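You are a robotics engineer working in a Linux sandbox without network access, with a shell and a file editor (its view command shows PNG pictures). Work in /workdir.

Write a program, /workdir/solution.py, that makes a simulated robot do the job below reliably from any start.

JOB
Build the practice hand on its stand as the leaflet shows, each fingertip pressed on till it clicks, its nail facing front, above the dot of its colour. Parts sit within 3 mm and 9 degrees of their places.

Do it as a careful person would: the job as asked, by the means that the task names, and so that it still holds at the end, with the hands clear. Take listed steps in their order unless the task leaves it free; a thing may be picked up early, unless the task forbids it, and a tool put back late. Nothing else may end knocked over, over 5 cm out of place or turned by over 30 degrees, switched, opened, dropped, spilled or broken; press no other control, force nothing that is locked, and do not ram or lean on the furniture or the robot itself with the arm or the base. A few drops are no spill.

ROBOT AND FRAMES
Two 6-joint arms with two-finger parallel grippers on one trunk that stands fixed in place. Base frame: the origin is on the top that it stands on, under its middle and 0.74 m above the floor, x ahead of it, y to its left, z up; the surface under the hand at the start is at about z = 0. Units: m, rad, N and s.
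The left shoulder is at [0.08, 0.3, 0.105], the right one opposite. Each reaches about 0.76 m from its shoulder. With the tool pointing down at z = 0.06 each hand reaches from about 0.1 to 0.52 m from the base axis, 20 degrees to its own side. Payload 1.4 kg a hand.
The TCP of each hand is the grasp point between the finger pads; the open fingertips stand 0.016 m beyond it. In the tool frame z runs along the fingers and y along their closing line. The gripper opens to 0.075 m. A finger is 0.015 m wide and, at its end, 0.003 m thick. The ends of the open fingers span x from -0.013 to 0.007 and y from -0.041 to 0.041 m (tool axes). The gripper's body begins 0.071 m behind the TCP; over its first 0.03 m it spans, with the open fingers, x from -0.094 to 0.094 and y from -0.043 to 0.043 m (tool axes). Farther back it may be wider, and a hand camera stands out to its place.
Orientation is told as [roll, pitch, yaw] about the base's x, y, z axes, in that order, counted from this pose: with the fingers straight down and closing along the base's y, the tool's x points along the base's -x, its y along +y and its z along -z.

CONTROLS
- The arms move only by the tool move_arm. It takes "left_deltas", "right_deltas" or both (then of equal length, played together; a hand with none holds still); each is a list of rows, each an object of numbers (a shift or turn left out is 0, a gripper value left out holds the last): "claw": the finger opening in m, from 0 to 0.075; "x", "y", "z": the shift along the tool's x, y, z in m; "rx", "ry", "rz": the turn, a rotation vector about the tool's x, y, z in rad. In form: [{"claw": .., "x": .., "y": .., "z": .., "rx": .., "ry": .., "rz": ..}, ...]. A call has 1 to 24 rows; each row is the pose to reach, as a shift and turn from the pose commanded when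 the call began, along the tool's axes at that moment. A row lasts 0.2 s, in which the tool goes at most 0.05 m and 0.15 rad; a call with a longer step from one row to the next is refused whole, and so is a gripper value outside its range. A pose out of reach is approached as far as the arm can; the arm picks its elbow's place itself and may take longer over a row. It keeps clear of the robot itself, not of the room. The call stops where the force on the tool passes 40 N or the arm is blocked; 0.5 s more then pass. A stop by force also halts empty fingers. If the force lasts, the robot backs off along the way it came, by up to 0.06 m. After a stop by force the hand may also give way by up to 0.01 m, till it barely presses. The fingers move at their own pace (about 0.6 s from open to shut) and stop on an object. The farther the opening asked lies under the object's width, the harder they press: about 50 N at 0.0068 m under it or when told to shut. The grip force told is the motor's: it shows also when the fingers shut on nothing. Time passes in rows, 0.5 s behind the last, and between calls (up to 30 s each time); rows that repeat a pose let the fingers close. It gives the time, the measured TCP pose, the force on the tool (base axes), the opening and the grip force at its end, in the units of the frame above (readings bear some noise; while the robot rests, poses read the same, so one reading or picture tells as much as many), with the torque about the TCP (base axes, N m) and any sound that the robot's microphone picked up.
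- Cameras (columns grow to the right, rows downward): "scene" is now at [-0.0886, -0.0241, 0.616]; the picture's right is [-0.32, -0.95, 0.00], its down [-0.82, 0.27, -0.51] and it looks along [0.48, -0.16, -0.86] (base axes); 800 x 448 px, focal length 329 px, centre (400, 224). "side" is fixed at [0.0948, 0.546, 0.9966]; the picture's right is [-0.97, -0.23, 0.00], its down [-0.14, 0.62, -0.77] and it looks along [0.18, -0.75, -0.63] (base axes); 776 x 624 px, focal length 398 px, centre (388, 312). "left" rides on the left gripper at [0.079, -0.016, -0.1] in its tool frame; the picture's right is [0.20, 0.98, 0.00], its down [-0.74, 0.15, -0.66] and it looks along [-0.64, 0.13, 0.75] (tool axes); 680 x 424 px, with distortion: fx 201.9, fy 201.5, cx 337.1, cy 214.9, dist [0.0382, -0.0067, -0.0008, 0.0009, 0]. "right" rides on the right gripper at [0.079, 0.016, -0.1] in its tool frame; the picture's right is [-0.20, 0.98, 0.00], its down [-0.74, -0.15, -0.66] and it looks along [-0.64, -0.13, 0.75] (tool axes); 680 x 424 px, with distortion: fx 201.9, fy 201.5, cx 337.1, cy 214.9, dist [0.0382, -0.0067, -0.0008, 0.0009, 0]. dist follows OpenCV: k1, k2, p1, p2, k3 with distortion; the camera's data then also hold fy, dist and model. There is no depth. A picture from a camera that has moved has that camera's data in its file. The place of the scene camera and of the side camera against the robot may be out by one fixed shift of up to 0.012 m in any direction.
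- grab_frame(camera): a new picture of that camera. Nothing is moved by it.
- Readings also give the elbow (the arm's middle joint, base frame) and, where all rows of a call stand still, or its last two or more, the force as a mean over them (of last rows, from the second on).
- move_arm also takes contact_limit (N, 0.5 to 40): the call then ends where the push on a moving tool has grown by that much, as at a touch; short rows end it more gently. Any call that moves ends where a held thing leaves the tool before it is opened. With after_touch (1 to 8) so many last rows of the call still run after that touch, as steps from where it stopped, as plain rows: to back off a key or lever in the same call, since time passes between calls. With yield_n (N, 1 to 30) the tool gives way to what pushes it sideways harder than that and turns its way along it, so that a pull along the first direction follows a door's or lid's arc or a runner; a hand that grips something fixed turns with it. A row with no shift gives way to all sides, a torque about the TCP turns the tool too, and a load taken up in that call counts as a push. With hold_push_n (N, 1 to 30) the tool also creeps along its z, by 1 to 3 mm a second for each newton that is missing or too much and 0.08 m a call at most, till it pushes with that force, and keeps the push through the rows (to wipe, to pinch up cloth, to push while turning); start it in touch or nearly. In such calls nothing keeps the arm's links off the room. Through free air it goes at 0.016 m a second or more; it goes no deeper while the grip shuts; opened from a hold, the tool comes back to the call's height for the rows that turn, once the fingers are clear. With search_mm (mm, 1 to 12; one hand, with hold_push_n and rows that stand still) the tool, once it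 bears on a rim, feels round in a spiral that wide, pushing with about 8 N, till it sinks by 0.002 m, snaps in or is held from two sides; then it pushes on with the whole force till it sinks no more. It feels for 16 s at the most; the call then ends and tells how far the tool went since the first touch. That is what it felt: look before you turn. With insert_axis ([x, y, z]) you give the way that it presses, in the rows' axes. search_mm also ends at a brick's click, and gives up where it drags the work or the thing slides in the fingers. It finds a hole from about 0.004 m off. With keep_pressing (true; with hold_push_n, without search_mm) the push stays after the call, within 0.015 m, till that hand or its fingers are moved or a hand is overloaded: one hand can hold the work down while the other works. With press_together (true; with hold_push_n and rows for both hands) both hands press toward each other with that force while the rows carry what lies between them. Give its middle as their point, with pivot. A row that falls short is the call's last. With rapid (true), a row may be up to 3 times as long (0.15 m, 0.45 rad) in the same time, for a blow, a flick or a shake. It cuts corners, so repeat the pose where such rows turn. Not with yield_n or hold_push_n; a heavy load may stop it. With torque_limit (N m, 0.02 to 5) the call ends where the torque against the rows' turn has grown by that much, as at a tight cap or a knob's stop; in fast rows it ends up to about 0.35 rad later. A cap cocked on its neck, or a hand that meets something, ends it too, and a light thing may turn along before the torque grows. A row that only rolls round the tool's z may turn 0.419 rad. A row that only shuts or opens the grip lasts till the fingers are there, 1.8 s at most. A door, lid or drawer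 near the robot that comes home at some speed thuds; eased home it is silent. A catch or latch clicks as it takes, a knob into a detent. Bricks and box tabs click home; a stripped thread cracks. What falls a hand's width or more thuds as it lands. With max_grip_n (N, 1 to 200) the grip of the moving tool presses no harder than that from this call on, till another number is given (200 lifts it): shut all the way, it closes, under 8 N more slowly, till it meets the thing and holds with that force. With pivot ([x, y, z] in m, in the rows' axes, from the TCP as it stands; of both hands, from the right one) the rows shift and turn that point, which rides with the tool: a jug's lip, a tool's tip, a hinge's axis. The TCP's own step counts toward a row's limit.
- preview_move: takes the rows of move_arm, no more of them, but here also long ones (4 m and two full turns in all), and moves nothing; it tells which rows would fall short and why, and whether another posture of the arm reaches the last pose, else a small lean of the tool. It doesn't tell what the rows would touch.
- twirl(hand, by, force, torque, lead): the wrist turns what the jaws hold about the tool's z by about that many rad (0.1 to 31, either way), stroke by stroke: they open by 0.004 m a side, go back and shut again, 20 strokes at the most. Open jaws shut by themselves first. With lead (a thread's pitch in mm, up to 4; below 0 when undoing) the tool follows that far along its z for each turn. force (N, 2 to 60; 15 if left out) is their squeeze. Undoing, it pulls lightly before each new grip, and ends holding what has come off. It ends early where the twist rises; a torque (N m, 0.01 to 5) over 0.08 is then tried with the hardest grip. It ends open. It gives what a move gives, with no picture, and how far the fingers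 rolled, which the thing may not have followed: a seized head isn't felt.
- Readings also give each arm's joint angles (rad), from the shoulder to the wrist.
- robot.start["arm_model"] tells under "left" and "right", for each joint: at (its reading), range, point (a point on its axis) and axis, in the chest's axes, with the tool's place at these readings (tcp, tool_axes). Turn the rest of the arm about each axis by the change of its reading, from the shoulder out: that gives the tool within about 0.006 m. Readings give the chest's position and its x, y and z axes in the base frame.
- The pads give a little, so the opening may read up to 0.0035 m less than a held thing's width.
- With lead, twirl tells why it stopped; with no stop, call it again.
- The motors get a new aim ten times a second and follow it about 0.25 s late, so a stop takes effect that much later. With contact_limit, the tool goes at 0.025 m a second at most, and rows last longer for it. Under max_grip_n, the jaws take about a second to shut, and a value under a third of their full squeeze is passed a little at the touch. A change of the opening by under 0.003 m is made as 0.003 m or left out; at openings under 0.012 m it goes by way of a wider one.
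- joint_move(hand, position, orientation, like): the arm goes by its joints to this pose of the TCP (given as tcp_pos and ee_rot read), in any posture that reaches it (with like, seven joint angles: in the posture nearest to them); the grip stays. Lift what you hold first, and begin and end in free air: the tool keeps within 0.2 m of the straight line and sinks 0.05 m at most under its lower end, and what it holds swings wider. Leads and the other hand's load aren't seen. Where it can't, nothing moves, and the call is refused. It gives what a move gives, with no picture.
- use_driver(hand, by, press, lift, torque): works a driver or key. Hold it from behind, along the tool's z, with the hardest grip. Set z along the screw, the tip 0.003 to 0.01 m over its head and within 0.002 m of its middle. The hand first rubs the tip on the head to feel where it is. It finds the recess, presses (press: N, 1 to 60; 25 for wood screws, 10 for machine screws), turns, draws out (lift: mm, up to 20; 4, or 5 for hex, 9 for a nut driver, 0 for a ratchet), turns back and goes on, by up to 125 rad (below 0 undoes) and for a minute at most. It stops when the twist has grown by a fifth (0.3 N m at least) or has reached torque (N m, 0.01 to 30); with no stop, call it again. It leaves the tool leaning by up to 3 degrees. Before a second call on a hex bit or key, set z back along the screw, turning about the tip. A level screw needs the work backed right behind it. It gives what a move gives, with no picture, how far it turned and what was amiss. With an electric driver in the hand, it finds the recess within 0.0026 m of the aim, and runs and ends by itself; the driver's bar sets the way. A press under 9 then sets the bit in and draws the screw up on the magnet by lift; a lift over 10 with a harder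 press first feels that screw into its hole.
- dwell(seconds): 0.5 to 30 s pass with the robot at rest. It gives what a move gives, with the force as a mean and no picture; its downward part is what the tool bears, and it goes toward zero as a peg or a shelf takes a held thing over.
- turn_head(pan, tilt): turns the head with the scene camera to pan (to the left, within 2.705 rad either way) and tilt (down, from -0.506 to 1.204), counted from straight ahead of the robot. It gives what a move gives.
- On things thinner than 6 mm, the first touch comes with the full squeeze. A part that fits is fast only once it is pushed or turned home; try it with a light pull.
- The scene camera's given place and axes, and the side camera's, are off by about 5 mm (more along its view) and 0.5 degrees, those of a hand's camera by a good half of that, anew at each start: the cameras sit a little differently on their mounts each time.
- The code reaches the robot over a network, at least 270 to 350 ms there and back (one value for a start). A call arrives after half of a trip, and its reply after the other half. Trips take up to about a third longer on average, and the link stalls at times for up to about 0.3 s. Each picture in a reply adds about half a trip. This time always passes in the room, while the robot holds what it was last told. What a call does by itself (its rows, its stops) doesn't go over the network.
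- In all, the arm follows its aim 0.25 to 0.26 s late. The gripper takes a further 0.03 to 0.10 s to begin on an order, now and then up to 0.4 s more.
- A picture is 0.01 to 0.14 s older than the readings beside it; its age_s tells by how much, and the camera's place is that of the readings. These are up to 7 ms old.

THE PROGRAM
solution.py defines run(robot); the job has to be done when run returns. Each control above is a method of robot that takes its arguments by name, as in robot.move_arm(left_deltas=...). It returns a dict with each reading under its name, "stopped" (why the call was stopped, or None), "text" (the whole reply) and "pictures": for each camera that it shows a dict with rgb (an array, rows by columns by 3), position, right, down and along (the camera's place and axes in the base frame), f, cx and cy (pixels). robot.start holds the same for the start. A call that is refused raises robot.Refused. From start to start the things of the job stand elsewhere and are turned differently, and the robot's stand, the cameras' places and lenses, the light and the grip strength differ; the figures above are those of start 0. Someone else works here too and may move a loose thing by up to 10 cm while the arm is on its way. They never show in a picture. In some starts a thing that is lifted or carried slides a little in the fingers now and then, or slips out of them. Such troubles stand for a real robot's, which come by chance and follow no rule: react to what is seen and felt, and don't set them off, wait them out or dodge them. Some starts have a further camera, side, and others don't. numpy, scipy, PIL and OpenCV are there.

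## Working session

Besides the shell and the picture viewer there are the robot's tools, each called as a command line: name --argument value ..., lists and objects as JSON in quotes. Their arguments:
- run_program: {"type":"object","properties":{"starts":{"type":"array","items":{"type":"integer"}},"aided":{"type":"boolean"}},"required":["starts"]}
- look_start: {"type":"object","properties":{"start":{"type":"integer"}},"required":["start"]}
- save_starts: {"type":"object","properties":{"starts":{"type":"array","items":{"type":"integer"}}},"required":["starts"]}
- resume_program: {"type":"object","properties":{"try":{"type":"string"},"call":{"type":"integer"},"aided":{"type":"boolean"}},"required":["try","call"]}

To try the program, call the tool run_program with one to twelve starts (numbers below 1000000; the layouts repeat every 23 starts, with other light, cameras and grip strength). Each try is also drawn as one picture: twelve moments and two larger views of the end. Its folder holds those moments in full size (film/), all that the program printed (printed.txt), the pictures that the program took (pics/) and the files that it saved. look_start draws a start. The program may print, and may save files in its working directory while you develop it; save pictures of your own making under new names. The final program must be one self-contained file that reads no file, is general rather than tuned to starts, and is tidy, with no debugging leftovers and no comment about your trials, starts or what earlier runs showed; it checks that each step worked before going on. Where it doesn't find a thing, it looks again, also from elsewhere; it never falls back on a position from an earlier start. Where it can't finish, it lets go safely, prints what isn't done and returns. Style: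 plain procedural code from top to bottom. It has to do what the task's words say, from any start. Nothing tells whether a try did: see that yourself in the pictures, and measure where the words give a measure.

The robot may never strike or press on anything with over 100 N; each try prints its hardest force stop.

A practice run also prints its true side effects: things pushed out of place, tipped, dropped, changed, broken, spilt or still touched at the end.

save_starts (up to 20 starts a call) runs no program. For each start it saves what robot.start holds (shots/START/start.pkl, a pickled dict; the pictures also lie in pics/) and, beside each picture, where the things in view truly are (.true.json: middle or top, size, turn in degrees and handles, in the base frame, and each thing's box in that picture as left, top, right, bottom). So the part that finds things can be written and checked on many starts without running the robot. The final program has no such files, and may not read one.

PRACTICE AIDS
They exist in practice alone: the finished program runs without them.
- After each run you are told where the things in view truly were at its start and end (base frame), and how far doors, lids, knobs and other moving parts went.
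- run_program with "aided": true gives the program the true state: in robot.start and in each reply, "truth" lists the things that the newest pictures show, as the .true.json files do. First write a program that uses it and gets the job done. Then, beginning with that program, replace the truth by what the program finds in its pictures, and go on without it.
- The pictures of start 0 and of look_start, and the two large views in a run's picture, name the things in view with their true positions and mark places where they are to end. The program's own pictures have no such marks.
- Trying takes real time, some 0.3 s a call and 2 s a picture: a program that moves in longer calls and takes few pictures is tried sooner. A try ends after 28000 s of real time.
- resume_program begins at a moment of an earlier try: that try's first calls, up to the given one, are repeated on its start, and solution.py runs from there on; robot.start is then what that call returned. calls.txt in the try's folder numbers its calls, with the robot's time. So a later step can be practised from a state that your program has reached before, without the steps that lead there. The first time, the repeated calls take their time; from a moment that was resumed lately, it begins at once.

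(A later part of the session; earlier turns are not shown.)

```bash
cd /workdir; wc -l src/*.py *.py; cat src/a_math.py src/b_arm.py src/c_sight.py
```

```text
    80 src/a_math.py
    81 src/b_arm.py
   162 src/c_sight.py
    37 src/d_view.py
   126 src/e_shapes.py
   273 src/f_track.py
   124 src/g_room.py
   115 src/h_move.py
   151 src/i_plan.py
    41 src/j_find.py
   149 src/j_plates.py
   120 src/k_hands.py
    22 armfit.py
    32 armfit2.py
    40 armfit3.py
    61 ba.py
    50 calib.py
    40 calib2.py
    21 cv.py
    23 dev.py
    50 dv.py
   134 lib0.py
    36 mkviews.py
    11 rp.py
   110 sba.py
    51 shapes0.py
     8 showpar.py
    30 solution.py
    15 sv.py
     3 svv.py
     3 t1.py
    18 t2.py
    21 t3.py
    24 t4.py
     7 t5.py
     8 t6.py
    16 t7.py
     8 t8.py
    17 t9.py
     8 tl.py
     8 truth.py
    95 xl.py
    13 zv.py
  2442 total
"""Build the practice hand on its stand."""
import cv2
import numpy as np
from scipy.sparse.csgraph import dijkstra
from scipy.spatial import ConvexHull
from scipy.spatial.transform import Rotation

MM = 0.001
DEG = np.pi / 180
EX, EY, EZ = np.eye(3)


# ---------------------------------------------------------------- poses

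def turn(v):
    return cv2.Rodrigues(np.array(v, float))[0]


def turn_vector(R):
    return Rotation.from_matrix(R).as_rotvec()


def pose(R=None, p=(0, 0, 0)):
    T = np.eye(4)
    if R is not None:
        T[:3, :3] = R
    T[:3, 3] = p
    return T


def shift(x, y, z):
    return pose(p=(x, y, z))


def spin(axis, angle):
    return pose(turn(axis * angle))


def inverse(T):
    return pose(T[:3, :3].T, -T[:3, :3].T @ T[:3, 3])


def carry(T, points):
    return points @ T[:3, :3].T + T[:3, 3]


def nudged(T, d):
    """T shifted by d[:3] and turned by d[3:], both in its own axes."""
    return T @ pose(turn(d[3:]), d[:3])


def offset(A, B):
    """The nudge that takes pose A to pose B."""
    D = inverse(A) @ B
    return np.r_[D[:3, 3], turn_vector(D[:3, :3])]


def swing(A, B):
    """The matrix that turns a small nudge of pose A into that of pose B, which rides on A."""
    D = inverse(B) @ A
    R = D[:3, :3]
    return np.block([[R, np.cross(np.eye(3), D[:3, 3]) @ R], [np.zeros((3, 3)), R]])


def moved(T, v):
    return pose(T[:3, :3], T[:3, 3] + v)


def doubt(place, angle, tilt=None, height=None):
    """Standard deviations of a pose, from millimetres and degrees."""
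    tilt, height = angle if tilt is None else tilt, place if height is None else height
    return np.array([place * MM, place * MM, height * MM, tilt * DEG, tilt * DEG, angle * DEG])


def norm(v):
    return np.linalg.norm(v, axis=-1)


def unit(v):
    return v / np.maximum(norm(v), 1e-12)[..., None]


# ---------------------------------------------------------------- the arms' geometry

HANDS = ('left', 'right')
SIDE = {'left': 1, 'right': -1}
POINTING_DOWN = np.diag([-1.0, 1, -1])
AXES = (2, 1, 1, 1, 0, 2)
LINKS = np.array([[0, 0, 0.105], [0.02, 0, 0], [0, 0, 0.264], [-0.06, 0, 0.245], [0, 0, 0.0739], [0, 0, 0]])
TCP = shift(0.044, 0, 0.1665)
LOWEST = np.array([-2.58, -1.536, 0.5, -1.536, -1.536, -2.059])
HIGHEST = np.array([2.58, 2.059, 3.054, 1.536, 1.536, 2.059])
MASSES = ((1, [0, 0, 0.13], 1.0), (2, [-0.05, 0, 0.13], 0.9), (3, [0, 0, 0.06], 0.45), (4, [0.04, 0, 0], 0.4), (5, [0, 0, 0.06], 0.8))
FLEX = np.array([0, 0.74, 0.59, 3.8, 10.2, 0]) * 0.001
DROOP = np.array([0, 0.6, 0.4, 1.9, 1.7, 0]) * 0.001
BACKLASH = np.array([2.7, 1.1, 0.1, 0.2, 0.9, 0.3]) * 0.001
STIFFNESS = np.array([80.0, 80, 80, 10, 10, 10])
FOOT = {hand: shift(0.06, 0.3 * SIDE[hand], 0) for hand in HANDS}
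FOOT_LEAN = np.array([5.4, 0.5, -1.5, -1.3, -16.6, 0]) * 0.001
MOUNT = {hand: spin(EZ, (-90 - 11.7 * SIDE[hand]) * DEG) @ spin(EX, 41.06 * DEG) @ spin(EZ, np.pi) for hand in HANDS}
MOUNT = {hand: moved(MOUNT[hand], [0.079, -0.0163 * SIDE[hand], -0.1003]) for hand in HANDS}


def link_frames(foot, q):
    """Poses of the six links, and last of the tool, for joint angles q (..., 6)."""
    frames = [foot]
    for k, axis in enumerate(AXES):
        a, b = (axis + 1) % 3, (axis + 2) % 3
        step = np.tile(shift(*LINKS[k]), q.shape[:-1] + (1, 1))
        step[..., a, a] = step[..., b, b] = np.cos(q[..., k])
        step[..., b, a], step[..., a, b] = np.sin(q[..., k]), -np.sin(q[..., k])
        frames.append(frames[-1] @ step)
    return frames[1:] + [frames[-1] @ TCP]


def forward(foot, q):
    return link_frames(foot, q)[-1]


def backward(foot, T):
    """Joint angles for the tool poses T (..., 4, 4); nan where they are out of reach."""
    T = inverse(foot) @ T @ inverse(TCP)
    x, y, z = np.moveaxis(T[..., :3, 3], -1, 0)
    swivel = np.arctan2(y, x)
    c, s = np.cos(swivel)[..., None], np.sin(swivel)[..., None]
    out, aside = c * T[..., 0, :3] + s * T[..., 1, :3], c * T[..., 1, :3] - s * T[..., 0, :3]
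    pitch = np.arctan2(out[..., 2], T[..., 2, 2]) % (2 * np.pi)
    x = np.hypot(x, y) - LINKS[1, 0] - LINKS[4, 2] * np.sin(pitch)
    z = z - LINKS[0, 2] - LINKS[4, 2] * np.cos(pitch)
    upper, lower = norm(LINKS[2]), norm(LINKS[3])
    bend = (x * x + z * z - upper ** 2 - lower ** 2) / (2 * upper * lower)
    bend = np.arccos(np.where(abs(bend) < 1, bend, np.nan))
    shoulder = np.arctan2(x, z) - np.arctan2(lower * np.sin(bend), upper + lower * np.cos(bend))
    elbow = bend - np.arctan2(LINKS[3, 0], LINKS[3, 2])
    return np.stack([swivel, shoulder, elbow, pitch - shoulder - elbow, -np.arcsin(aside[..., 2].clip(-1, 1)),
                     np.arctan2(aside[..., 0], aside[..., 1])], -1)


def joint_slopes(foot, q, T):
    """The nudge of pose T, which rides on the tool, for a turn of each joint."""
    return np.array([swing(F, T)[:, 3 + axis] for F, axis in zip(link_frames(foot, q), AXES)]).T


def sag(q, effort=0.0):
    """How far the links hang off what their motors read, under their weight and the torques of a push."""
    frames = link_frames(np.eye(4), q)
    load = np.zeros(q.shape) - effort
    for k, middle, mass in MASSES:
        place = frames[k][..., :3, :3] @ middle + frames[k][..., :3, 3]
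        for j in range(1, k + 1):
            load[..., j] += (np.cross(place - frames[j][..., :3, 3], -9.81 * mass * EZ) * frames[j][..., :3, AXES[j]]).sum(-1)
    return FLEX * load + DROOP * np.tanh(load / 0.1)


def read_tool(reading, hand):
    return pose(Rotation.from_euler('xyz', reading[hand + '_ee_rot']).as_matrix() @ POINTING_DOWN, reading[hand + '_tcp_pos'])


def camera_as_told(picture):
    U, _, V = np.linalg.svd(np.c_[picture['right'], picture['down'], picture['along']])
    return pose(U @ V, picture['position'])


# ---------------------------------------------------------------- solids

def ring(z, a, b, r, x=0.0, y=0.0, n=6):
    """A rectangle of half sides a, b with corners rounded by r (mm), at height z."""
    t = np.concatenate([np.linspace(k, k + 1, n + 1) for k in range(4)]) * np.pi / 2
    sx, sy = np.repeat([1, -1, -1, 1], n + 1), np.repeat([1, 1, -1, -1], n + 1)
    return np.c_[x + sx * (a - r) + r * np.cos(t), y + sy * (b - r) + r * np.sin(t), z + 0 * t] * MM


def solid(pieces, marks=()):
    """Convex pieces (colour, points) and marks (colour, colour around it, closed outline, lean).

    A mark with a lean is an edge of a hole's chamfer, which shows only from its front (1) or its back (-1).
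    """
    corners, planes, first, edges, faces, colours = [], [], [], [], [], []
    for colour, points in pieces:
        hull = ConvexHull(points)
        _, keep, face = np.unique(hull.equations.round(5), axis=0, return_index=True, return_inverse=True)
        face = face.ravel() + sum(map(len, planes))
        first.append(sum(map(len, planes)))
        planes.append(hull.equations[keep])
        for k in range(3):
            other = hull.neighbors[:, k]
            real = face < face[other]
            edges.append(np.delete(hull.simplices, k, 1)[real] + sum(map(len, corners)))
            faces.append(np.c_[face, face[other]][real])
            colours += [(colour, -1)] * real.sum()
        corners.append(points)
    bulk = np.vstack(corners)
    planes = np.vstack(planes)
    faces = np.vstack(faces)
    normals = [planes[faces]]
    for colour, around, line, lean in marks:
        up = unit(np.cross(line - line.mean(0), np.roll(line, -1, 0) - line.mean(0)).sum(0))
        k = np.arange(len(line))
        edges.append(np.c_[k, np.roll(k, -1)] + sum(map(len, corners)))
        inward = np.cross(up, unit(np.roll(line, -1, 0) - line))
        both = np.stack([up + 0 * line, lean * (up + inward) if lean else up + 0 * line], 1)
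        normals.append(np.concatenate([both, -(both * line[:, None]).sum(2, keepdims=True)], 2))
        colours += [(colour, around)] * len(line)
        corners.append(line)
    centre = (bulk.min(0) + bulk.max(0)) / 2
    return dict(corners=np.vstack(corners), bulk=bulk, planes=planes, first=np.array(first), edges=np.vstack(edges),
                sides=np.concatenate(normals), edge_colours=np.array(colours), colours=np.array([c for c, _ in pieces]),
                centre=centre, radius=norm(bulk - centre).max())


def cast(shape, eye, rays):
    """Depth at which each ray from eye enters the shape (inf if it misses) and the colour met there."""
    depth, colour = np.full(len(rays), np.inf), np.full(len(rays), -1)
    to = shape['centre'] - eye
    near = np.flatnonzero(norm(np.cross(unit(rays), to)) < shape['radius'])
    if len(near):
        planes = shape['planes'].astype(np.float32)
        slope = rays[near].astype(np.float32) @ planes[:, :3].T
        t = -(planes[:, :3] @ eye + planes[:, 3]).astype(np.float32) / np.where(slope == 0, np.float32(1e-12), slope)
        enter = np.maximum.reduceat(np.where(slope < 0, t, -np.inf), shape['first'], 1)
        leave = np.minimum.reduceat(np.where(slope >= 0, t, np.inf), shape['first'], 1)
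        enter = np.where((enter < leave) & (enter > 0), enter, np.inf)
        depth[near], colour[near] = enter.min(1), shape['colours'][enter.argmin(1)]
    return depth, colour


def cast_all(placed, rays):
    """Depth, colour and number of the nearest of the placed shapes (shape, pose in the camera's frame)."""
    depth, colour, owner = np.full(len(rays), np.inf), np.full(len(rays), -1), np.full(len(rays), -1)
    for k, (shape, T) in enumerate(placed):
        d, c = cast(shape, -T[:3, :3].T @ T[:3, 3], rays @ T[:3, :3])
        nearer = d < depth
        depth[nearer], colour[nearer], owner[nearer] = d[nearer], c[nearer], k
    return depth, colour, owner


def pixels(view, points):
    return points[..., :2] / np.maximum(points[..., 2:], 1e-6) * view['f'] + view['centre']


def rays_at(view, uv):
    return np.concatenate([(uv - view['centre']) / view['f'], np.ones(uv.shape[:-1] + (1,))], -1)


def in_picture(view, uv, border=0):
    h, w = view['valid'].shape
    u, v = np.rint(np.clip(uv, -1, 9999)).astype(int).T
    inside = (u >= 0) & (u < w) & (v >= 0) & (v < h)
    return inside & (view['valid'][v.clip(0, h - 1), u.clip(0, w - 1)] > border)


def outline(view, placed, k, spacing=3.0):
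    """Points on the visible outline and marks of placed shape k, with what lies on either side of them."""
    shape, T = placed[k]
    eye = -T[:3, :3].T @ T[:3, 3]
    facing = shape['sides'][..., :3] @ eye + shape['sides'][..., 3] > 0
    mark = shape['edge_colours'][:, 1] >= 0
    chosen = np.flatnonzero(np.where(mark, facing.all(1), facing[:, 0] != facing[:, 1]))
    a, b = shape['corners'][shape['edges'][chosen].T]
    middle = (a + b) / 2 - eye
    length = np.cumsum(norm(np.cross(b - a, unit(middle))) / np.maximum(norm(middle), 0.04)) * view['f'].mean()
    at = np.arange(spacing / 2, length[-1], spacing) if len(length) else np.zeros(0)
    e = np.searchsorted(length, at)
    start = np.r_[0, length][e]
    part = (at - start) / (length[e] - start)
    local = a[e] + part[:, None] * (b - a)[e]
    point = carry(T, local)
    uv = pixels(view, point)
    keep = (point[:, 2] > 0.02) & in_picture(view, uv, 4)
    e, part, local, point, uv = e[keep], part[keep], local[keep], point[keep], uv[keep]
    along, edge = unit((b - a)[e]), chosen[e]
    sides = shape['sides'][edge, :, :3]
    outward = np.where(mark[edge, None], np.cross(along, sides[:, 0]), sides.sum(1))
    tangent = unit(pixels(view, carry(T, local + 1e-4 * along)) - uv)
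    normal = np.c_[tangent[:, 1], -tangent[:, 0]]
    normal *= np.sign(((pixels(view, carry(T, local + 1e-4 * outward)) - uv) * normal).sum(1))[:, None]
    inner, outer = shape['edge_colours'][edge].T
    depth, colour, owner = cast_all(placed, rays_at(view, np.vstack([uv - normal, uv + 2.5 * normal])))
    n = len(uv)
    own = (owner[:n] == k) & ((colour[:n] == inner) | mark[edge]) & (depth[:n] > point[:, 2] - np.where(mark[edge], 0.006, 0.02))
    free = np.where(mark[edge], (owner[n:] == k) & (depth[n:] > point[:, 2] - 0.006) | (depth[n:] > point[:, 2]),
                    (colour[n:] != inner) & ((depth[n:] > point[:, 2] - 0.002) | (owner[n:] == k)))
    keep = own & free
    found = dict(local=local, uv=uv, normal=normal, inner=inner, outer=np.where(mark[edge], outer, colour[n:]), edge=edge, part=part)
    return {key: value[keep] for key, value in found.items()}


def sample(image, uv):
    uv = uv.astype(np.float32)
    flat = uv.reshape(-1, 2)
    flat = np.pad(flat, ((0, -len(flat) % 1024 + 1024), (0, 0))).reshape(-1, 1024, 2)
    got = cv2.remap(image, flat, None, cv2.INTER_LINEAR, borderMode=cv2.BORDER_REPLICATE)
    return got.reshape((-1,) + image.shape[2:])[:uv.size // 2].reshape(uv.shape[:-1] + image.shape[2:])


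def edge_profiles(view, line, reach):
    """For each outline point, the steps of colour along its normal: their places (px) and how well they suit."""
    steps = np.arange(-reach - 3, reach + 3.25, 0.5)
    uv = line['uv'][:, None] + steps[:, None] * line['normal'][:, None]
    aside = line['normal'][:, None, ::-1] * [0.8, -0.8]
    colour = sum(sample(view['rgb'], uv + k * aside) for k in (-1, 0, 1)) / 3
    like = np.zeros(uv.shape[:2], np.float32)
    for c in np.unique(line['inner']):
        like[line['inner'] == c] = sample(view['like'][c], uv[line['inner'] == c])
    inner, outer = (like[:, :-12] + like[:, 2:-10]) / 2, (like[:, 10:-2] + like[:, 12:]) / 2
    change = unit(colour[:, 10:-2] - colour[:, 2:-10])
    slope = colour[:, 2:] - colour[:, :-2]
    before, here, after = [(slope[:, k:slope.shape[1] - 10 + k] * change).sum(-1) for k in (4, 5, 6)]
    strength = norm(slope)
    peak = (strength[:, 5:-5] >= strength[:, 4:-6]) & (strength[:, 5:-5] > strength[:, 6:-4])
    fine = np.clip((after - before) / np.maximum(2 * (2 * here - before - after), 1e-6), -1, 1)
    any_step = 0.3 * ((line['inner'] == STEEL) & (line['outer'] != SKIN))[:, None]
    suit = peak * np.clip(inner - outer, any_step, 1) * np.clip(here / 0.04, 0, 1)
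    best = np.argsort(-suit, 1)[:, :3]
    return np.take_along_axis(steps[6:-6] + 0.5 * fine, best, 1), np.take_along_axis(suit, best, 1)


def pixel_slopes(view, T, line):
    """How far each outline point moves along its normal (px) as its shape, at T in the camera, is nudged."""
    point = carry(T, line['local'])
    nf = line['normal'] * view['f']
    own = np.c_[nf, -(nf * point[:, :2]).sum(1) / point[:, 2]] / point[:, 2:] @ T[:3, :3]
    return np.c_[own, np.cross(line['local'], own)]
```

```bash
cd /workdir; cat src/d_view.py src/e_shapes.py
```

```text
# ---------------------------------------------------------------- pictures

SKIN, GREY, PURPLE, WHITE, DARK, RED, PINK, YELLOW, TEAL, BLUE, HOLE, STEEL = range(12)
HUES = {SKIN: (-35, 24, 0.06, 0.16), RED: (7, 17, 0.4, 0.7), PINK: (28, 19, 0.15, 0.35), YELLOW: (-82, 22, 0.25, 0.6),
        TEAL: (178, 25, 0.2, 0.5), BLUE: (127, 25, 0.3, 0.55)}


def ramp(x, low, high):
    return np.clip((x - low) / (high - low), 0, 1)


def table_tint(picture):
    """The colour cast of a camera, from the bright surfaces in its picture."""
    rgb = picture['rgb'][8:230:4, ::4].reshape(-1, 3) + 4.0
    rgb = rgb[rgb[:, 1] >= np.percentile(rgb[:, 1], 60)]
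    return np.median(rgb / rgb[:, 1:2], 0)


def prepare(picture, tint):
    """The picture without distortion and colour cast, with a map of likeness for each colour."""
    f = np.array([picture['f'], picture.get('fy', picture['f'])])
    centre = np.array([picture['cx'], picture['cy']]) - 0.5
    K = np.array([[f[0], 0, centre[0]], [0, f[1], centre[1]], [0, 0, 1]])
    h, w = picture['rgb'].shape[:2]
    u, v = cv2.initUndistortRectifyMap(K, np.array(picture.get('dist', np.zeros(5)), float), None, K, (w, h), cv2.CV_32FC1)
    rgb = cv2.remap((picture['rgb'] + np.float32(4)) / tint.astype(np.float32), u, v, cv2.INTER_CUBIC, borderMode=cv2.BORDER_REPLICATE)
    rgb = np.maximum(rgb, 1) / np.percentile(rgb[:h // 2:3, ::3, 1], 90)
    red, green, blue = np.log(cv2.GaussianBlur(rgb, (0, 0), 0.6)).transpose(2, 0, 1)
    depth, hue = cv2.cartToPolar(red - green, blue - green, angleInDegrees=True)
    like = {c: ramp(abs((hue - middle + 180) % 360 - 180), width, width / 2) * ramp(depth, low, high)
            for c, (middle, width, low, high) in HUES.items()}
    like.update(dict.fromkeys((GREY, PURPLE, DARK, HOLE), -4 * green))
    like.update({WHITE: 4 * green, STEEL: -like[SKIN]})
    valid = np.minimum(np.minimum(u, w - 1 - u), np.minimum(v - 2, h - 1 - v))
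    return dict(rgb=rgb, like=like, valid=valid, f=f, centre=centre, hue=hue, depth=depth)


# ---------------------------------------------------------------- the things of the job (mm)
# A part's origin lies where it rests on its seat; z is up, -y its front, +x the thumb's side.
# A loft is a stack of rounded rectangles, each given as: z, half length, half width, corner radius, x, y.

FINGERS = {'thumb': (30, 10.75), 'index finger': (50, 9.0), 'long finger': (62, 9.0), 'ring finger': (50, 9.0), 'little finger': (34, 8.0)}
TIPS = {'red tip': (RED, 9.6), 'pink tip': (PINK, 8.1), 'yellow tip': (YELLOW, 8.1), 'teal tip': (TEAL, 8.1), 'blue tip': (BLUE, 7.67)}
PLATES = {'leaflet': 24, 'stand': 24, 'finger holder': 16, 'palm holder': 20}
HOLDERS = ('finger holder', 'palm holder')
SOCKETS = dict(zip(FINGERS, [(61, 0, 50), (33, 0, 82), (11, 0, 82), (-11, 0, 82), (-33, 0, 82)]))
FINGER_GIRTH = [(0, 0.94), (0.1, 0.975), (0.33, 0.942), (0.58, 0.985), (0.85, 0.9), (1, 0.862)]
OVAL = 0.947
TIP_GIRTH = [(0, 0.978), (6, 0.995), (12, 0.993), (18, 0.935), (23, 0.765), (25.5, 0.52), (26.9, 0.11)]
NAIL = [(9, 3.0, -7.9, 0.55), (11, 5.95, -7.75, 1.9), (18, 7.05, -7.7, 3.05), (26, 6.65, -7.3, 2.65), (32, 4.95, -7.0, 1.25), (35, 2.5, -6.7, 0.2), (36, 0.8, -6.8, 0.2)]
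WRIST = [(0, 28.8, 19.65), (1.5, 29.9, 20.45), (10.6, 29.15, 19.8), (22.2, 27.8, 18.85), (32.7, 27.6, 17.8), (42, 27.9, 17.0)]
PALM = [(0, 27.6, 16.9, 0), (5.7, 29.6, 16.75, 0.1), (19.2, 35.5, 16.4, 1.6), (40.4, 41.05, 15.6, 0), (61.7, 45.05, 14.9, 0), (79.8, 45.9, 12.9, 0.1), (82, 43.3, 10.7, 0)]
THUMB_BALL = [(8, 9.4, 9.4, 26.0), (17.3, 17.05, 14.9, 33.9), (32, 17.8, 14.0, 51.2), (42.2, 14.8, 12.6, 57.8), (50, 11.1, 10.9, 61.0)]
# Pegs: half length, half width, height; the holes for them are a little wider, and both are chamfered.
WRIST_TENON, PALM_TENON, PEG, STUD = (14.95, 9.95, -16), (13.9, 6.95, -20), (5.15, 4.0, -14), (3.85, 2.9, 9)
HOLE_PLAY, HOLE_CHAMFER, PEG_CHAMFER = 0.33, 1.0, 0.7
# A jaw's cross sections: z, x of its back and front edge, thickness at the back and at the front.
JAW = np.array([(-66, -94, 7, 14, 26), (-49, -94, 6, 12, 26.5), (-36, -65, 6, 9, 20), (-27, -50, 6, 7, 15.5), (-9, -27, 6, 4.5, 6.5), (16, -6.5, 5, 2.8, 2.8)])

# Each part's place in the finished hand, in the leaflet's order: what it sits on, and where.
SEATS = {'wrist': ('stand', shift(0, 8 * MM, 0)), 'palm': ('wrist', shift(0, 0, 42 * MM)),
         **{name: ('palm', shift(*np.array(at) * MM)) for name, at in SOCKETS.items()},
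         **{tip: (finger, shift(0, 0, FINGERS[finger][0] * MM)) for tip, finger in zip(TIPS, FINGERS)}}
# Where the parts are kept, unless they have been left lying about.
STORES = {'wrist': ('palm holder', shift(0, -55 * MM, 0)), 'palm': ('palm holder', shift(-12.6 * MM, 50 * MM, 4 * MM)),
          **{name: ('finger holder', shift(x * MM, 50 * MM, 2 * MM)) for name, x in zip(FINGERS, (-39, 78, 39, -78, 0))},
          **{name: ('finger holder', shift(x * MM, -50 * MM, 0)) for name, x in zip(TIPS, (0, 39, -78, 78, -39))}}


def loft(rows, x=0.0, y=0.0, z=0.0):
    return np.array([(*row, 0, 0)[:6] for row in rows], float) + [z, 0, 0, 0, x, y]


def oblong(z, a, b, x=0.0, y=0.0):
    return ring(z, a, b, 0.3, x, y, n=1)


def peg_of(name):
    return STUD if name in TIPS else PEG if name in FINGERS else PALM_TENON if name == 'palm' else WRIST_TENON


def peg(size, z=0.0):
    a, b, height = size
    c = np.sign(height) * PEG_CHAMFER
    return STEEL, loft(sorted([(0, a, b, 1.0), (height - c, a, b, 1.0), (height, a - abs(c), b - abs(c), 0.4)]), z=z)


def hole(size, around, x, y, z):
    play = 2 * HOLE_PLAY if around == GREY else HOLE_PLAY
    a, b, facing = size[0] + play, size[1] + play, 1 if size[2] < 0 else -1
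    return [(HOLE, around, oblong(z - facing * HOLE_CHAMFER, a, b, x, y)[::facing], 1),
            (HOLE, around, oblong(z, a + HOLE_CHAMFER, b + HOLE_CHAMFER, x, y)[::facing], -1)]


def built(lofts, marks=(), extra=(), facets=6):
    pieces = [(colour, np.vstack([ring(*row, n=facets if row[3] > 2 else 2) for row in rows[k:k + 2]]))
              for colour, rows in lofts if colour is not None for k in range(len(rows) - 1)]
    shape = solid(pieces + list(extra), marks)
    shape['lofts'] = [rows * MM for _, rows in lofts]
    shape['blur'] = np.diag(np.r_[[0.12 * MM] * 3, [0.15 * MM / shape['radius']] * 3] ** 2)
    return shape


def stand_shape():
    marks = hole(WRIST_TENON, PURPLE, 0, 8, 0) + [(WHITE, PURPLE, oblong(0, 71.1, 12.1, 0, -36), 0)]
    marks += [(colour, WHITE, ring(0, 8.5, 8.5, 8.5, x, -36), 0) for (colour, _), (x, _, _) in zip(TIPS.values(), SOCKETS.values())]
    return built([(PURPLE, loft([(-22, 75, 55, 12.2), (-1, 75, 55, 12.2), (0, 74, 54, 11.2)]))], marks)


def on_leaflet(points):
    """Points of the sheet (x, height) on its leaning board; its drawing of the stand's dots lies where the stand has them."""
    return np.c_[points[:, 0], 0.528 * points[:, 1] - 0.040, points[:, 1]]


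def leaflet_shape():
    marks = [(colour, WHITE, on_leaflet(ring(0, 8, 7, 7, x, 7)), 0) for (colour, _), x in zip(TIPS.values(), (57, 32, 12, -8.5, -29))]
    marks += [(PURPLE, WHITE, on_leaflet(ring(0, 68.5, 44.5, 9, 1.5, 37.5)), 0)]
    shape = built([(WHITE, loft([(-24, 210, 97, 1, -123, 44.4), (241, 210, 3, 1, -123, 90.4)]))], marks)
    return dict(shape, blur=np.diag(doubt(2, 1) ** 2))


def holder_shape(name):
    kept = {part: T[:2, 3] / MM for part, (on, T) in STORES.items() if on == name}
    pins = [(GREY, loft([(0, 2.6, 1.8, 0.5), (7, 2.6, 1.8, 0.5)], *at)) for part, at in kept.items() if part in TIPS]
    holes = [mark for part, at in kept.items() if part not in TIPS for mark in hole(peg_of(part), GREY, *at, 0)]
    return built([(GREY, loft([(0.8 - PLATES[name], 100, 120, 10), (0, 100, 120, 10)]))] + pins, holes)


def wrist_shape():
    return built([(SKIN, loft([(z, a, b, b * 0.999) for z, a, b in WRIST])), peg(WRIST_TENON)], hole(PALM_TENON, SKIN, 0, 0, 42))


def palm_shape():
    lofts = [(SKIN, loft([(z, a, b, b * 0.985, x) for z, a, b, x in rows])) for rows in (PALM, THUMB_BALL)]
    return built(lofts + [peg(PALM_TENON)], [mark for at in SOCKETS.values() for mark in hole(PEG, SKIN, *at)])


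def finger_shape(length, girth):
    body = loft([(t * length, girth * s, girth * s * OVAL, girth * s * OVAL) for t, s in FINGER_GIRTH])
    return built([(SKIN, body), peg(PEG), peg(STUD, length)], facets=5)


def tip_shape(colour, girth):
    body = loft([(z, 8 * s, 8 * s * OVAL, 8 * s * OVAL) for z, s in TIP_GIRTH]) * np.r_[1, [girth / 8] * 5]
    t = np.array([-1, -1, -0.67, -0.33, 0, 0.33, 0.67, 1, 1])
    back = np.r_[0.6, np.zeros(7), 0.6]
    nail = np.vstack([np.c_[t * w * girth / 8, (y + curl * t * t + back) * girth / 8, z + 0 * t] for z, w, y, curl in NAIL]) * MM
    nail_room = loft([(z, w, 0.45 * w, 0.45 * w, 0, y + 0.45 * w) for z, w, y, _ in NAIL]) * np.r_[1, [girth / 8] * 5]
    return built([(SKIN, body), (None, nail_room)], hole(STUD, SKIN, 0, 0, 0), [(colour, nail)], facets=5)


def jaw_shape(side):
    rims = [np.array([(back, 0, z), (front, 0, z), (back, thin, z), (front, thick, z)]) * [MM, side * MM, MM] for z, back, front, thin, thick in JAW]
    return solid([(DARK, np.vstack(rims[k:k + 2])) for k in range(len(rims) - 1)])


SHAPES = {'leaflet': leaflet_shape(), 'stand': stand_shape(), 'finger holder': holder_shape('finger holder'), 'palm holder': holder_shape('palm holder'),
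          'wrist': wrist_shape(), 'palm': palm_shape(), **{name: finger_shape(*size) for name, size in FINGERS.items()},
          **{name: tip_shape(*look) for name, look in TIPS.items()}}
JAWS = {side: jaw_shape(side) for side in (-1, 1)}
GRIPPER = solid([(DARK, np.array([(x, y, z) for x in (-94, 9) for y in (-65, 65) for z in (-61, -200)]) * MM)])
```

```bash
cd /workdir; cat src/f_track.py
```

```text
# ---------------------------------------------------------------- what is known, and how well

OFFSETS, FOOTING, MOUNTING, DRIFT = (slice(k, k + 6) for k in range(0, 24, 6))
ARM_DOUBT = np.array([12, 6, 10, 25, 28, 36, 6, 3, 2, 3, 3, 0, 2.5, 1.5, 4, 3, 3, 3, 0.8, 0.7, 0.7, 1.5, 1.5, 1.5]) * 0.001
EDGE_BIAS = 0.25


def new_job(robot):
    job = dict(robot=robot, arms={}, things={}, room=[], random=np.random.default_rng(0), clicks=0)
    for k, hand in enumerate(HANDS):
        job['arms'][hand] = dict(at=slice(24 * k, 24 * k + 24), fix=np.zeros(24), way=np.zeros(6), lag=np.array([-PLAY, PLAY]),
                                 effort=np.zeros(6), aim=None, last_look=None, tints=[], holds=None, refused=[])
    for k, name in enumerate(SHAPES):
        job['things'][name] = dict(at=slice(48 + 6 * k, 54 + 6 * k), on=None, pose=None)
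    job['cov'] = np.diag(np.r_[ARM_DOUBT, ARM_DOUBT, np.zeros(6 * len(SHAPES))] ** 2)
    note(job, robot.start)
    return job


def note(job, reading):
    job['reading'] = reading
    for hand, arm in job['arms'].items():
        arm['read'] = backward(FOOT[hand], read_tool(reading, hand))
        arm['sag'] = sag(arm['read'], arm['effort'])
        arm['gap'] = reading[hand + '_finger_gap']


def foot_of(job, hand):
    return nudged(FOOT[hand], FOOT_LEAN + job['arms'][hand]['fix'][FOOTING])


def misreading(arm):
    return arm['fix'][OFFSETS] + arm['fix'][DRIFT]


def joints_of(job, hand):
    """The angles at which the links truly stand."""
    arm = job['arms'][hand]
    return arm['read'] + arm['sag'] - BACKLASH * arm['way'] + misreading(arm)


def mount_of(job, hand):
    return nudged(MOUNT[hand], job['arms'][hand]['fix'][MOUNTING])


def where(job, name):
    """The pose of a thing or a tool in the base frame."""
    if name is None:
        return np.eye(4)
    if name in HANDS:
        return forward(foot_of(job, name), joints_of(job, name))
    return where(job, job['things'][name]['on']) @ job['things'][name]['pose']


def camera_of(job, hand):
    return where(job, hand) @ mount_of(job, hand)


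def slopes_of(job, name, T):
    """How pose T, which rides on a thing or a tool, is nudged by each of the unknowns."""
    slopes = np.zeros((6, len(job['cov'])))
    if name in HANDS:
        foot, own = foot_of(job, name), slopes[:, job['arms'][name]['at']]
        own[:, OFFSETS] = own[:, DRIFT] = joint_slopes(foot, joints_of(job, name), T)
        own[:, FOOTING] = swing(foot, T)
    elif name is not None:
        slopes = slopes_of(job, job['things'][name]['on'], T)
        slopes[:, job['things'][name]['at']] = swing(where(job, name), T)
    return slopes


def slopes_in_camera(job, hand, name):
    T = where(job, name)
    slopes = slopes_of(job, name, T) - slopes_of(job, hand, T)
    slopes[:, job['arms'][hand]['at']][:, MOUNTING] -= swing(camera_of(job, hand), T)
    return slopes


def put(job, name, on, T, spread):
    """Take a thing to be at T on another one (None: in the base frame), whatever was known of it before."""
    thing = job['things'][name]
    thing.update(on=on, pose=T, seat=T, play=spread)
    job['cov'][thing['at']] = job['cov'][:, thing['at']] = 0
    loosen(job, name, spread)


def forget(job, name):
    put(job, name, None, None, np.zeros(6))


def loosen(job, name, spread):
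    at = job['things'][name]['at']
    job['cov'][at, at] += np.diag(spread ** 2)


def fade(job, at, kept, spread):
    """Keep only a share of what is known of some unknowns; the rest of their spread comes anew."""
    job['cov'][at] *= kept
    job['cov'][:, at] *= kept
    job['cov'][at, at] += np.diag((1 - kept ** 2) * spread ** 2)


def shake(job, name, kept=0.8):
    """A touch may have moved a part within the play of its socket, and also all that it stands on."""
    while name in SEATS and job['things'][name]['seat'] is not None:
        thing = job['things'][name]
        thing['pose'] = nudged(thing['seat'], kept * offset(thing['seat'], thing['pose']))
        fade(job, thing['at'], kept, thing['play'])
        name = thing['on']


def hand_over(job, name, on):
    """From now on the thing rides on another one, or on a tool; it stays where it is."""
    thing, T = job['things'][name], where(job, name)
    change = np.eye(len(job['cov']))
    change[thing['at']] = slopes_of(job, name, T) - slopes_of(job, on, T)
    job['cov'] = change @ job['cov'] @ change.T
    thing.update(on=on, pose=inverse(where(job, on)) @ T, seat=None)


def known(job):
    return [name for name, thing in job['things'].items() if thing['pose'] is not None]


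def snapshot(job):
    return {hand: job['arms'][hand]['fix'] for hand in HANDS}, {name: job['things'][name]['pose'] for name in known(job)}


def restore(job, saved, change):
    for hand, fix in saved[0].items():
        job['arms'][hand]['fix'] = fix + change[job['arms'][hand]['at']]
    for name, T in saved[1].items():
        job['things'][name]['pose'] = nudged(T, change[job['things'][name]['at']])


def scene_in_camera(job, hand):
    """The known things, then the hand's own gripper, each with its pose in the camera's frame."""
    tool = inverse(mount_of(job, hand))
    world = tool @ inverse(where(job, hand))
    jaws = [(JAWS[side], tool @ shift(0, side * job['arms'][hand]['gap'] / 2, 0)) for side in (-1, 1)]
    return [(SHAPES[name], world @ where(job, name)) for name in known(job)] + jaws + [(GRIPPER, tool)]


def nearest_steps(line, expected, width):
    """Of each outline point's colour steps the one that suits best near the expected place, and its weight."""
    weight = line['suit'] * np.exp(-0.5 * ((line['steps'] - expected[:, None]) / width) ** 2)
    best = weight.argmax(1)[:, None]
    return np.take_along_axis(line['steps'], best, 1)[:, 0], np.take_along_axis(weight, best, 1)[:, 0]


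def trace(view, placed, k, width):
    """The outline of placed shape k with the colour steps found near it; None if too little of it shows."""
    shape, T = placed[k]
    size = shape['radius'] / max(norm(carry(T, shape['centre'])), 0.05) * view['f'][0]
    line = outline(view, placed, k, np.clip(size / 14, 1.2, 5) * (1.5 if width > 2 else 1))
    if len(line['uv']) < 8:
        return None
    line['steps'], line['suit'] = edge_profiles(view, line, int(2 * width + 2))
    line['slopes'] = pixel_slopes(view, T, line)
    return line


def backing(view, placed, k):
    """How many points of a placed shape's outline a view shows, and how many of them it bears out."""
    line = trace(view, placed, k, 1.2)
    return (0, 0) if line is None else (len(line['uv']), nearest_steps(line, np.zeros(len(line['uv'])), 1.2)[1].sum())


def share_of(counts):
    return counts[..., 1] / (counts[..., 0] + 10)


def fit_round(job, view, slopes, widths, change):
    """One round of matching outlines to a picture: the new change of the unknowns, its gain and the outlines."""
    placed, order = scene_in_camera(job, view['hand']), known(job)
    lines = {name: trace(view, placed, order.index(name), width) for name, width in widths.items()}
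    lines = {name: line for name, line in lines.items() if line is not None}
    if not lines:
        return change, 0 * job['cov'], lines
    A = np.vstack([slopes[name] for name in lines])
    spread, better = job['cov'] @ A.T, change
    for _ in range(3):
        firmness, pull = np.zeros((len(A), len(A))), np.zeros(len(A))
        for k, (name, line) in enumerate(lines.items()):
            J, at = line['slopes'], slice(6 * k, 6 * k + 6)
            step, weight = nearest_steps(line, J @ slopes[name] @ (better - change), widths[name])
            line['weight'], line['support'] = weight, weight.mean()
            weight = weight * ramp(weight.mean(), 0.12, 0.3) / widths[name] ** 2
            unbiased = weight[:, None] * (J - weight @ J / (weight.sum() + EDGE_BIAS ** -2))
            H = unbiased.T @ J
            blur = np.linalg.inv(np.eye(6) + H @ SHAPES[name]['blur'])
            firmness[at, at], pull[at] = blur @ H, blur @ unbiased.T @ step
        gain = spread @ np.linalg.inv(np.eye(len(A)) + firmness @ A @ spread)
        better = gain @ (pull + firmness @ A @ change)
    return better, gain @ firmness @ spread.T, lines


def fit_view(job, view, names=None, tries=1):
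    """Correct what is known by the outlines in a picture, and note in the view what support they found."""
    hand, order = view['hand'], known(job)
    placed, slopes, spreads = scene_in_camera(job, hand), {}, {}
    for name in order if names is None else names:
        shape, T = placed[order.index(name)]
        points = carry(T, shape['bulk'][::5])
        if norm(points).min() < 0.6 and (in_picture(view, pixels(view, points)) & (points[:, 2] > 0.02)).any():
            slopes[name] = slopes_in_camera(job, hand, name)
            spread = np.sqrt(np.diag(slopes[name] @ job['cov'] @ slopes[name].T))
            spreads[name] = norm([spread[:3].max(), spread[3:5].max() * shape['radius'], 0.0008]) / max(norm(points).mean(), 0.08) * view['f'][0]
    saved, results = snapshot(job), []
    rounds = int(np.clip(2.5 + 2 * np.log(max([1, *spreads.values()])), 2, 7))
    for attempt in range(tries):
        change = job['random'].multivariate_normal(np.zeros(len(job['cov'])), job['cov'] * (attempt > 0), method='eigh', check_valid='ignore')
        for k in range(rounds):
            restore(job, saved, change)
            widths = {name: np.clip(1.2 + 1.3 * spread, 0.8, 12) ** (1 - k / (rounds - 1)) * 0.8 ** (k / (rounds - 1)) for name, spread in spreads.items()}
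            change, gained, lines = fit_round(job, view, slopes, widths, change)
        results.append((sum(line['weight'].sum() for line in lines.values()), change, gained, lines))
    _, change, gained, lines = max(results, key=lambda result: result[0])
    restore(job, saved, change)
    job['cov'] = job['cov'] - (gained + gained.T) / 2
    view.update(lines=lines, camera=camera_of(job, hand))


def correct(job, slopes, error, noise):
    """Correct what is known by one measurement."""
    gain = job['cov'] @ slopes.T @ np.linalg.inv(slopes @ job['cov'] @ slopes.T + noise)
    restore(job, snapshot(job), gain @ error)
    gained = gain @ slopes @ job['cov']
    job['cov'] = job['cov'] - (gained + gained.T) / 2


def stance(job, hand):
    return {key: job['arms'][hand][key] for key in ('read', 'sag', 'way', 'gap')}


def take_shot(job, hand):
    """A picture of a hand's camera, taken with the arm at rest, and how the arm stood."""
    for _ in range(3):
        picture = job['robot'].grab_frame(camera=hand)['pictures'][hand]
        if norm(offset(read_tool(job['reading'], hand) @ MOUNT[hand], camera_as_told(picture))[3:]) < 0.006:
            break
        note(job, job['robot'].dwell(seconds=0.5))
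    job['arms'][hand]['tints'].append(table_tint(picture))
    return dict(hand=hand, picture=picture, stance=stance(job, hand))


def view_of(job, shot):
    for arm in job['arms'].values():
        kept = np.exp(-0.05 - norm(arm['read'] - arm['last_look']) / 0.4) if arm['last_look'] is not None else 0
        fade(job, slice(arm['at'].start + DRIFT.start, arm['at'].stop), kept, ARM_DOUBT[DRIFT])
        arm.update(fix=np.r_[arm['fix'][:DRIFT.start], kept * arm['fix'][DRIFT]], last_look=arm['read'])
    hand = shot['hand']
    return dict(prepare(shot['picture'], np.median(job['arms'][hand]['tints'], 0)), hand=hand, camera=camera_of(job, hand))


def revisit(job, shots):
    """Go through earlier pictures, each with its arm as it stood then."""
    now = {hand: stance(job, hand) for hand in HANDS}
    try:
        for shot in shots:
            job['arms'][shot['hand']].update(shot['stance'])
            yield view_of(job, shot)
    finally:
        for hand in HANDS:
            job['arms'][hand].update(now[hand])


def look(job, hand, names=None, tries=1):
    view = view_of(job, take_shot(job, hand))
    fit_view(job, view, names, tries)
    return view
```

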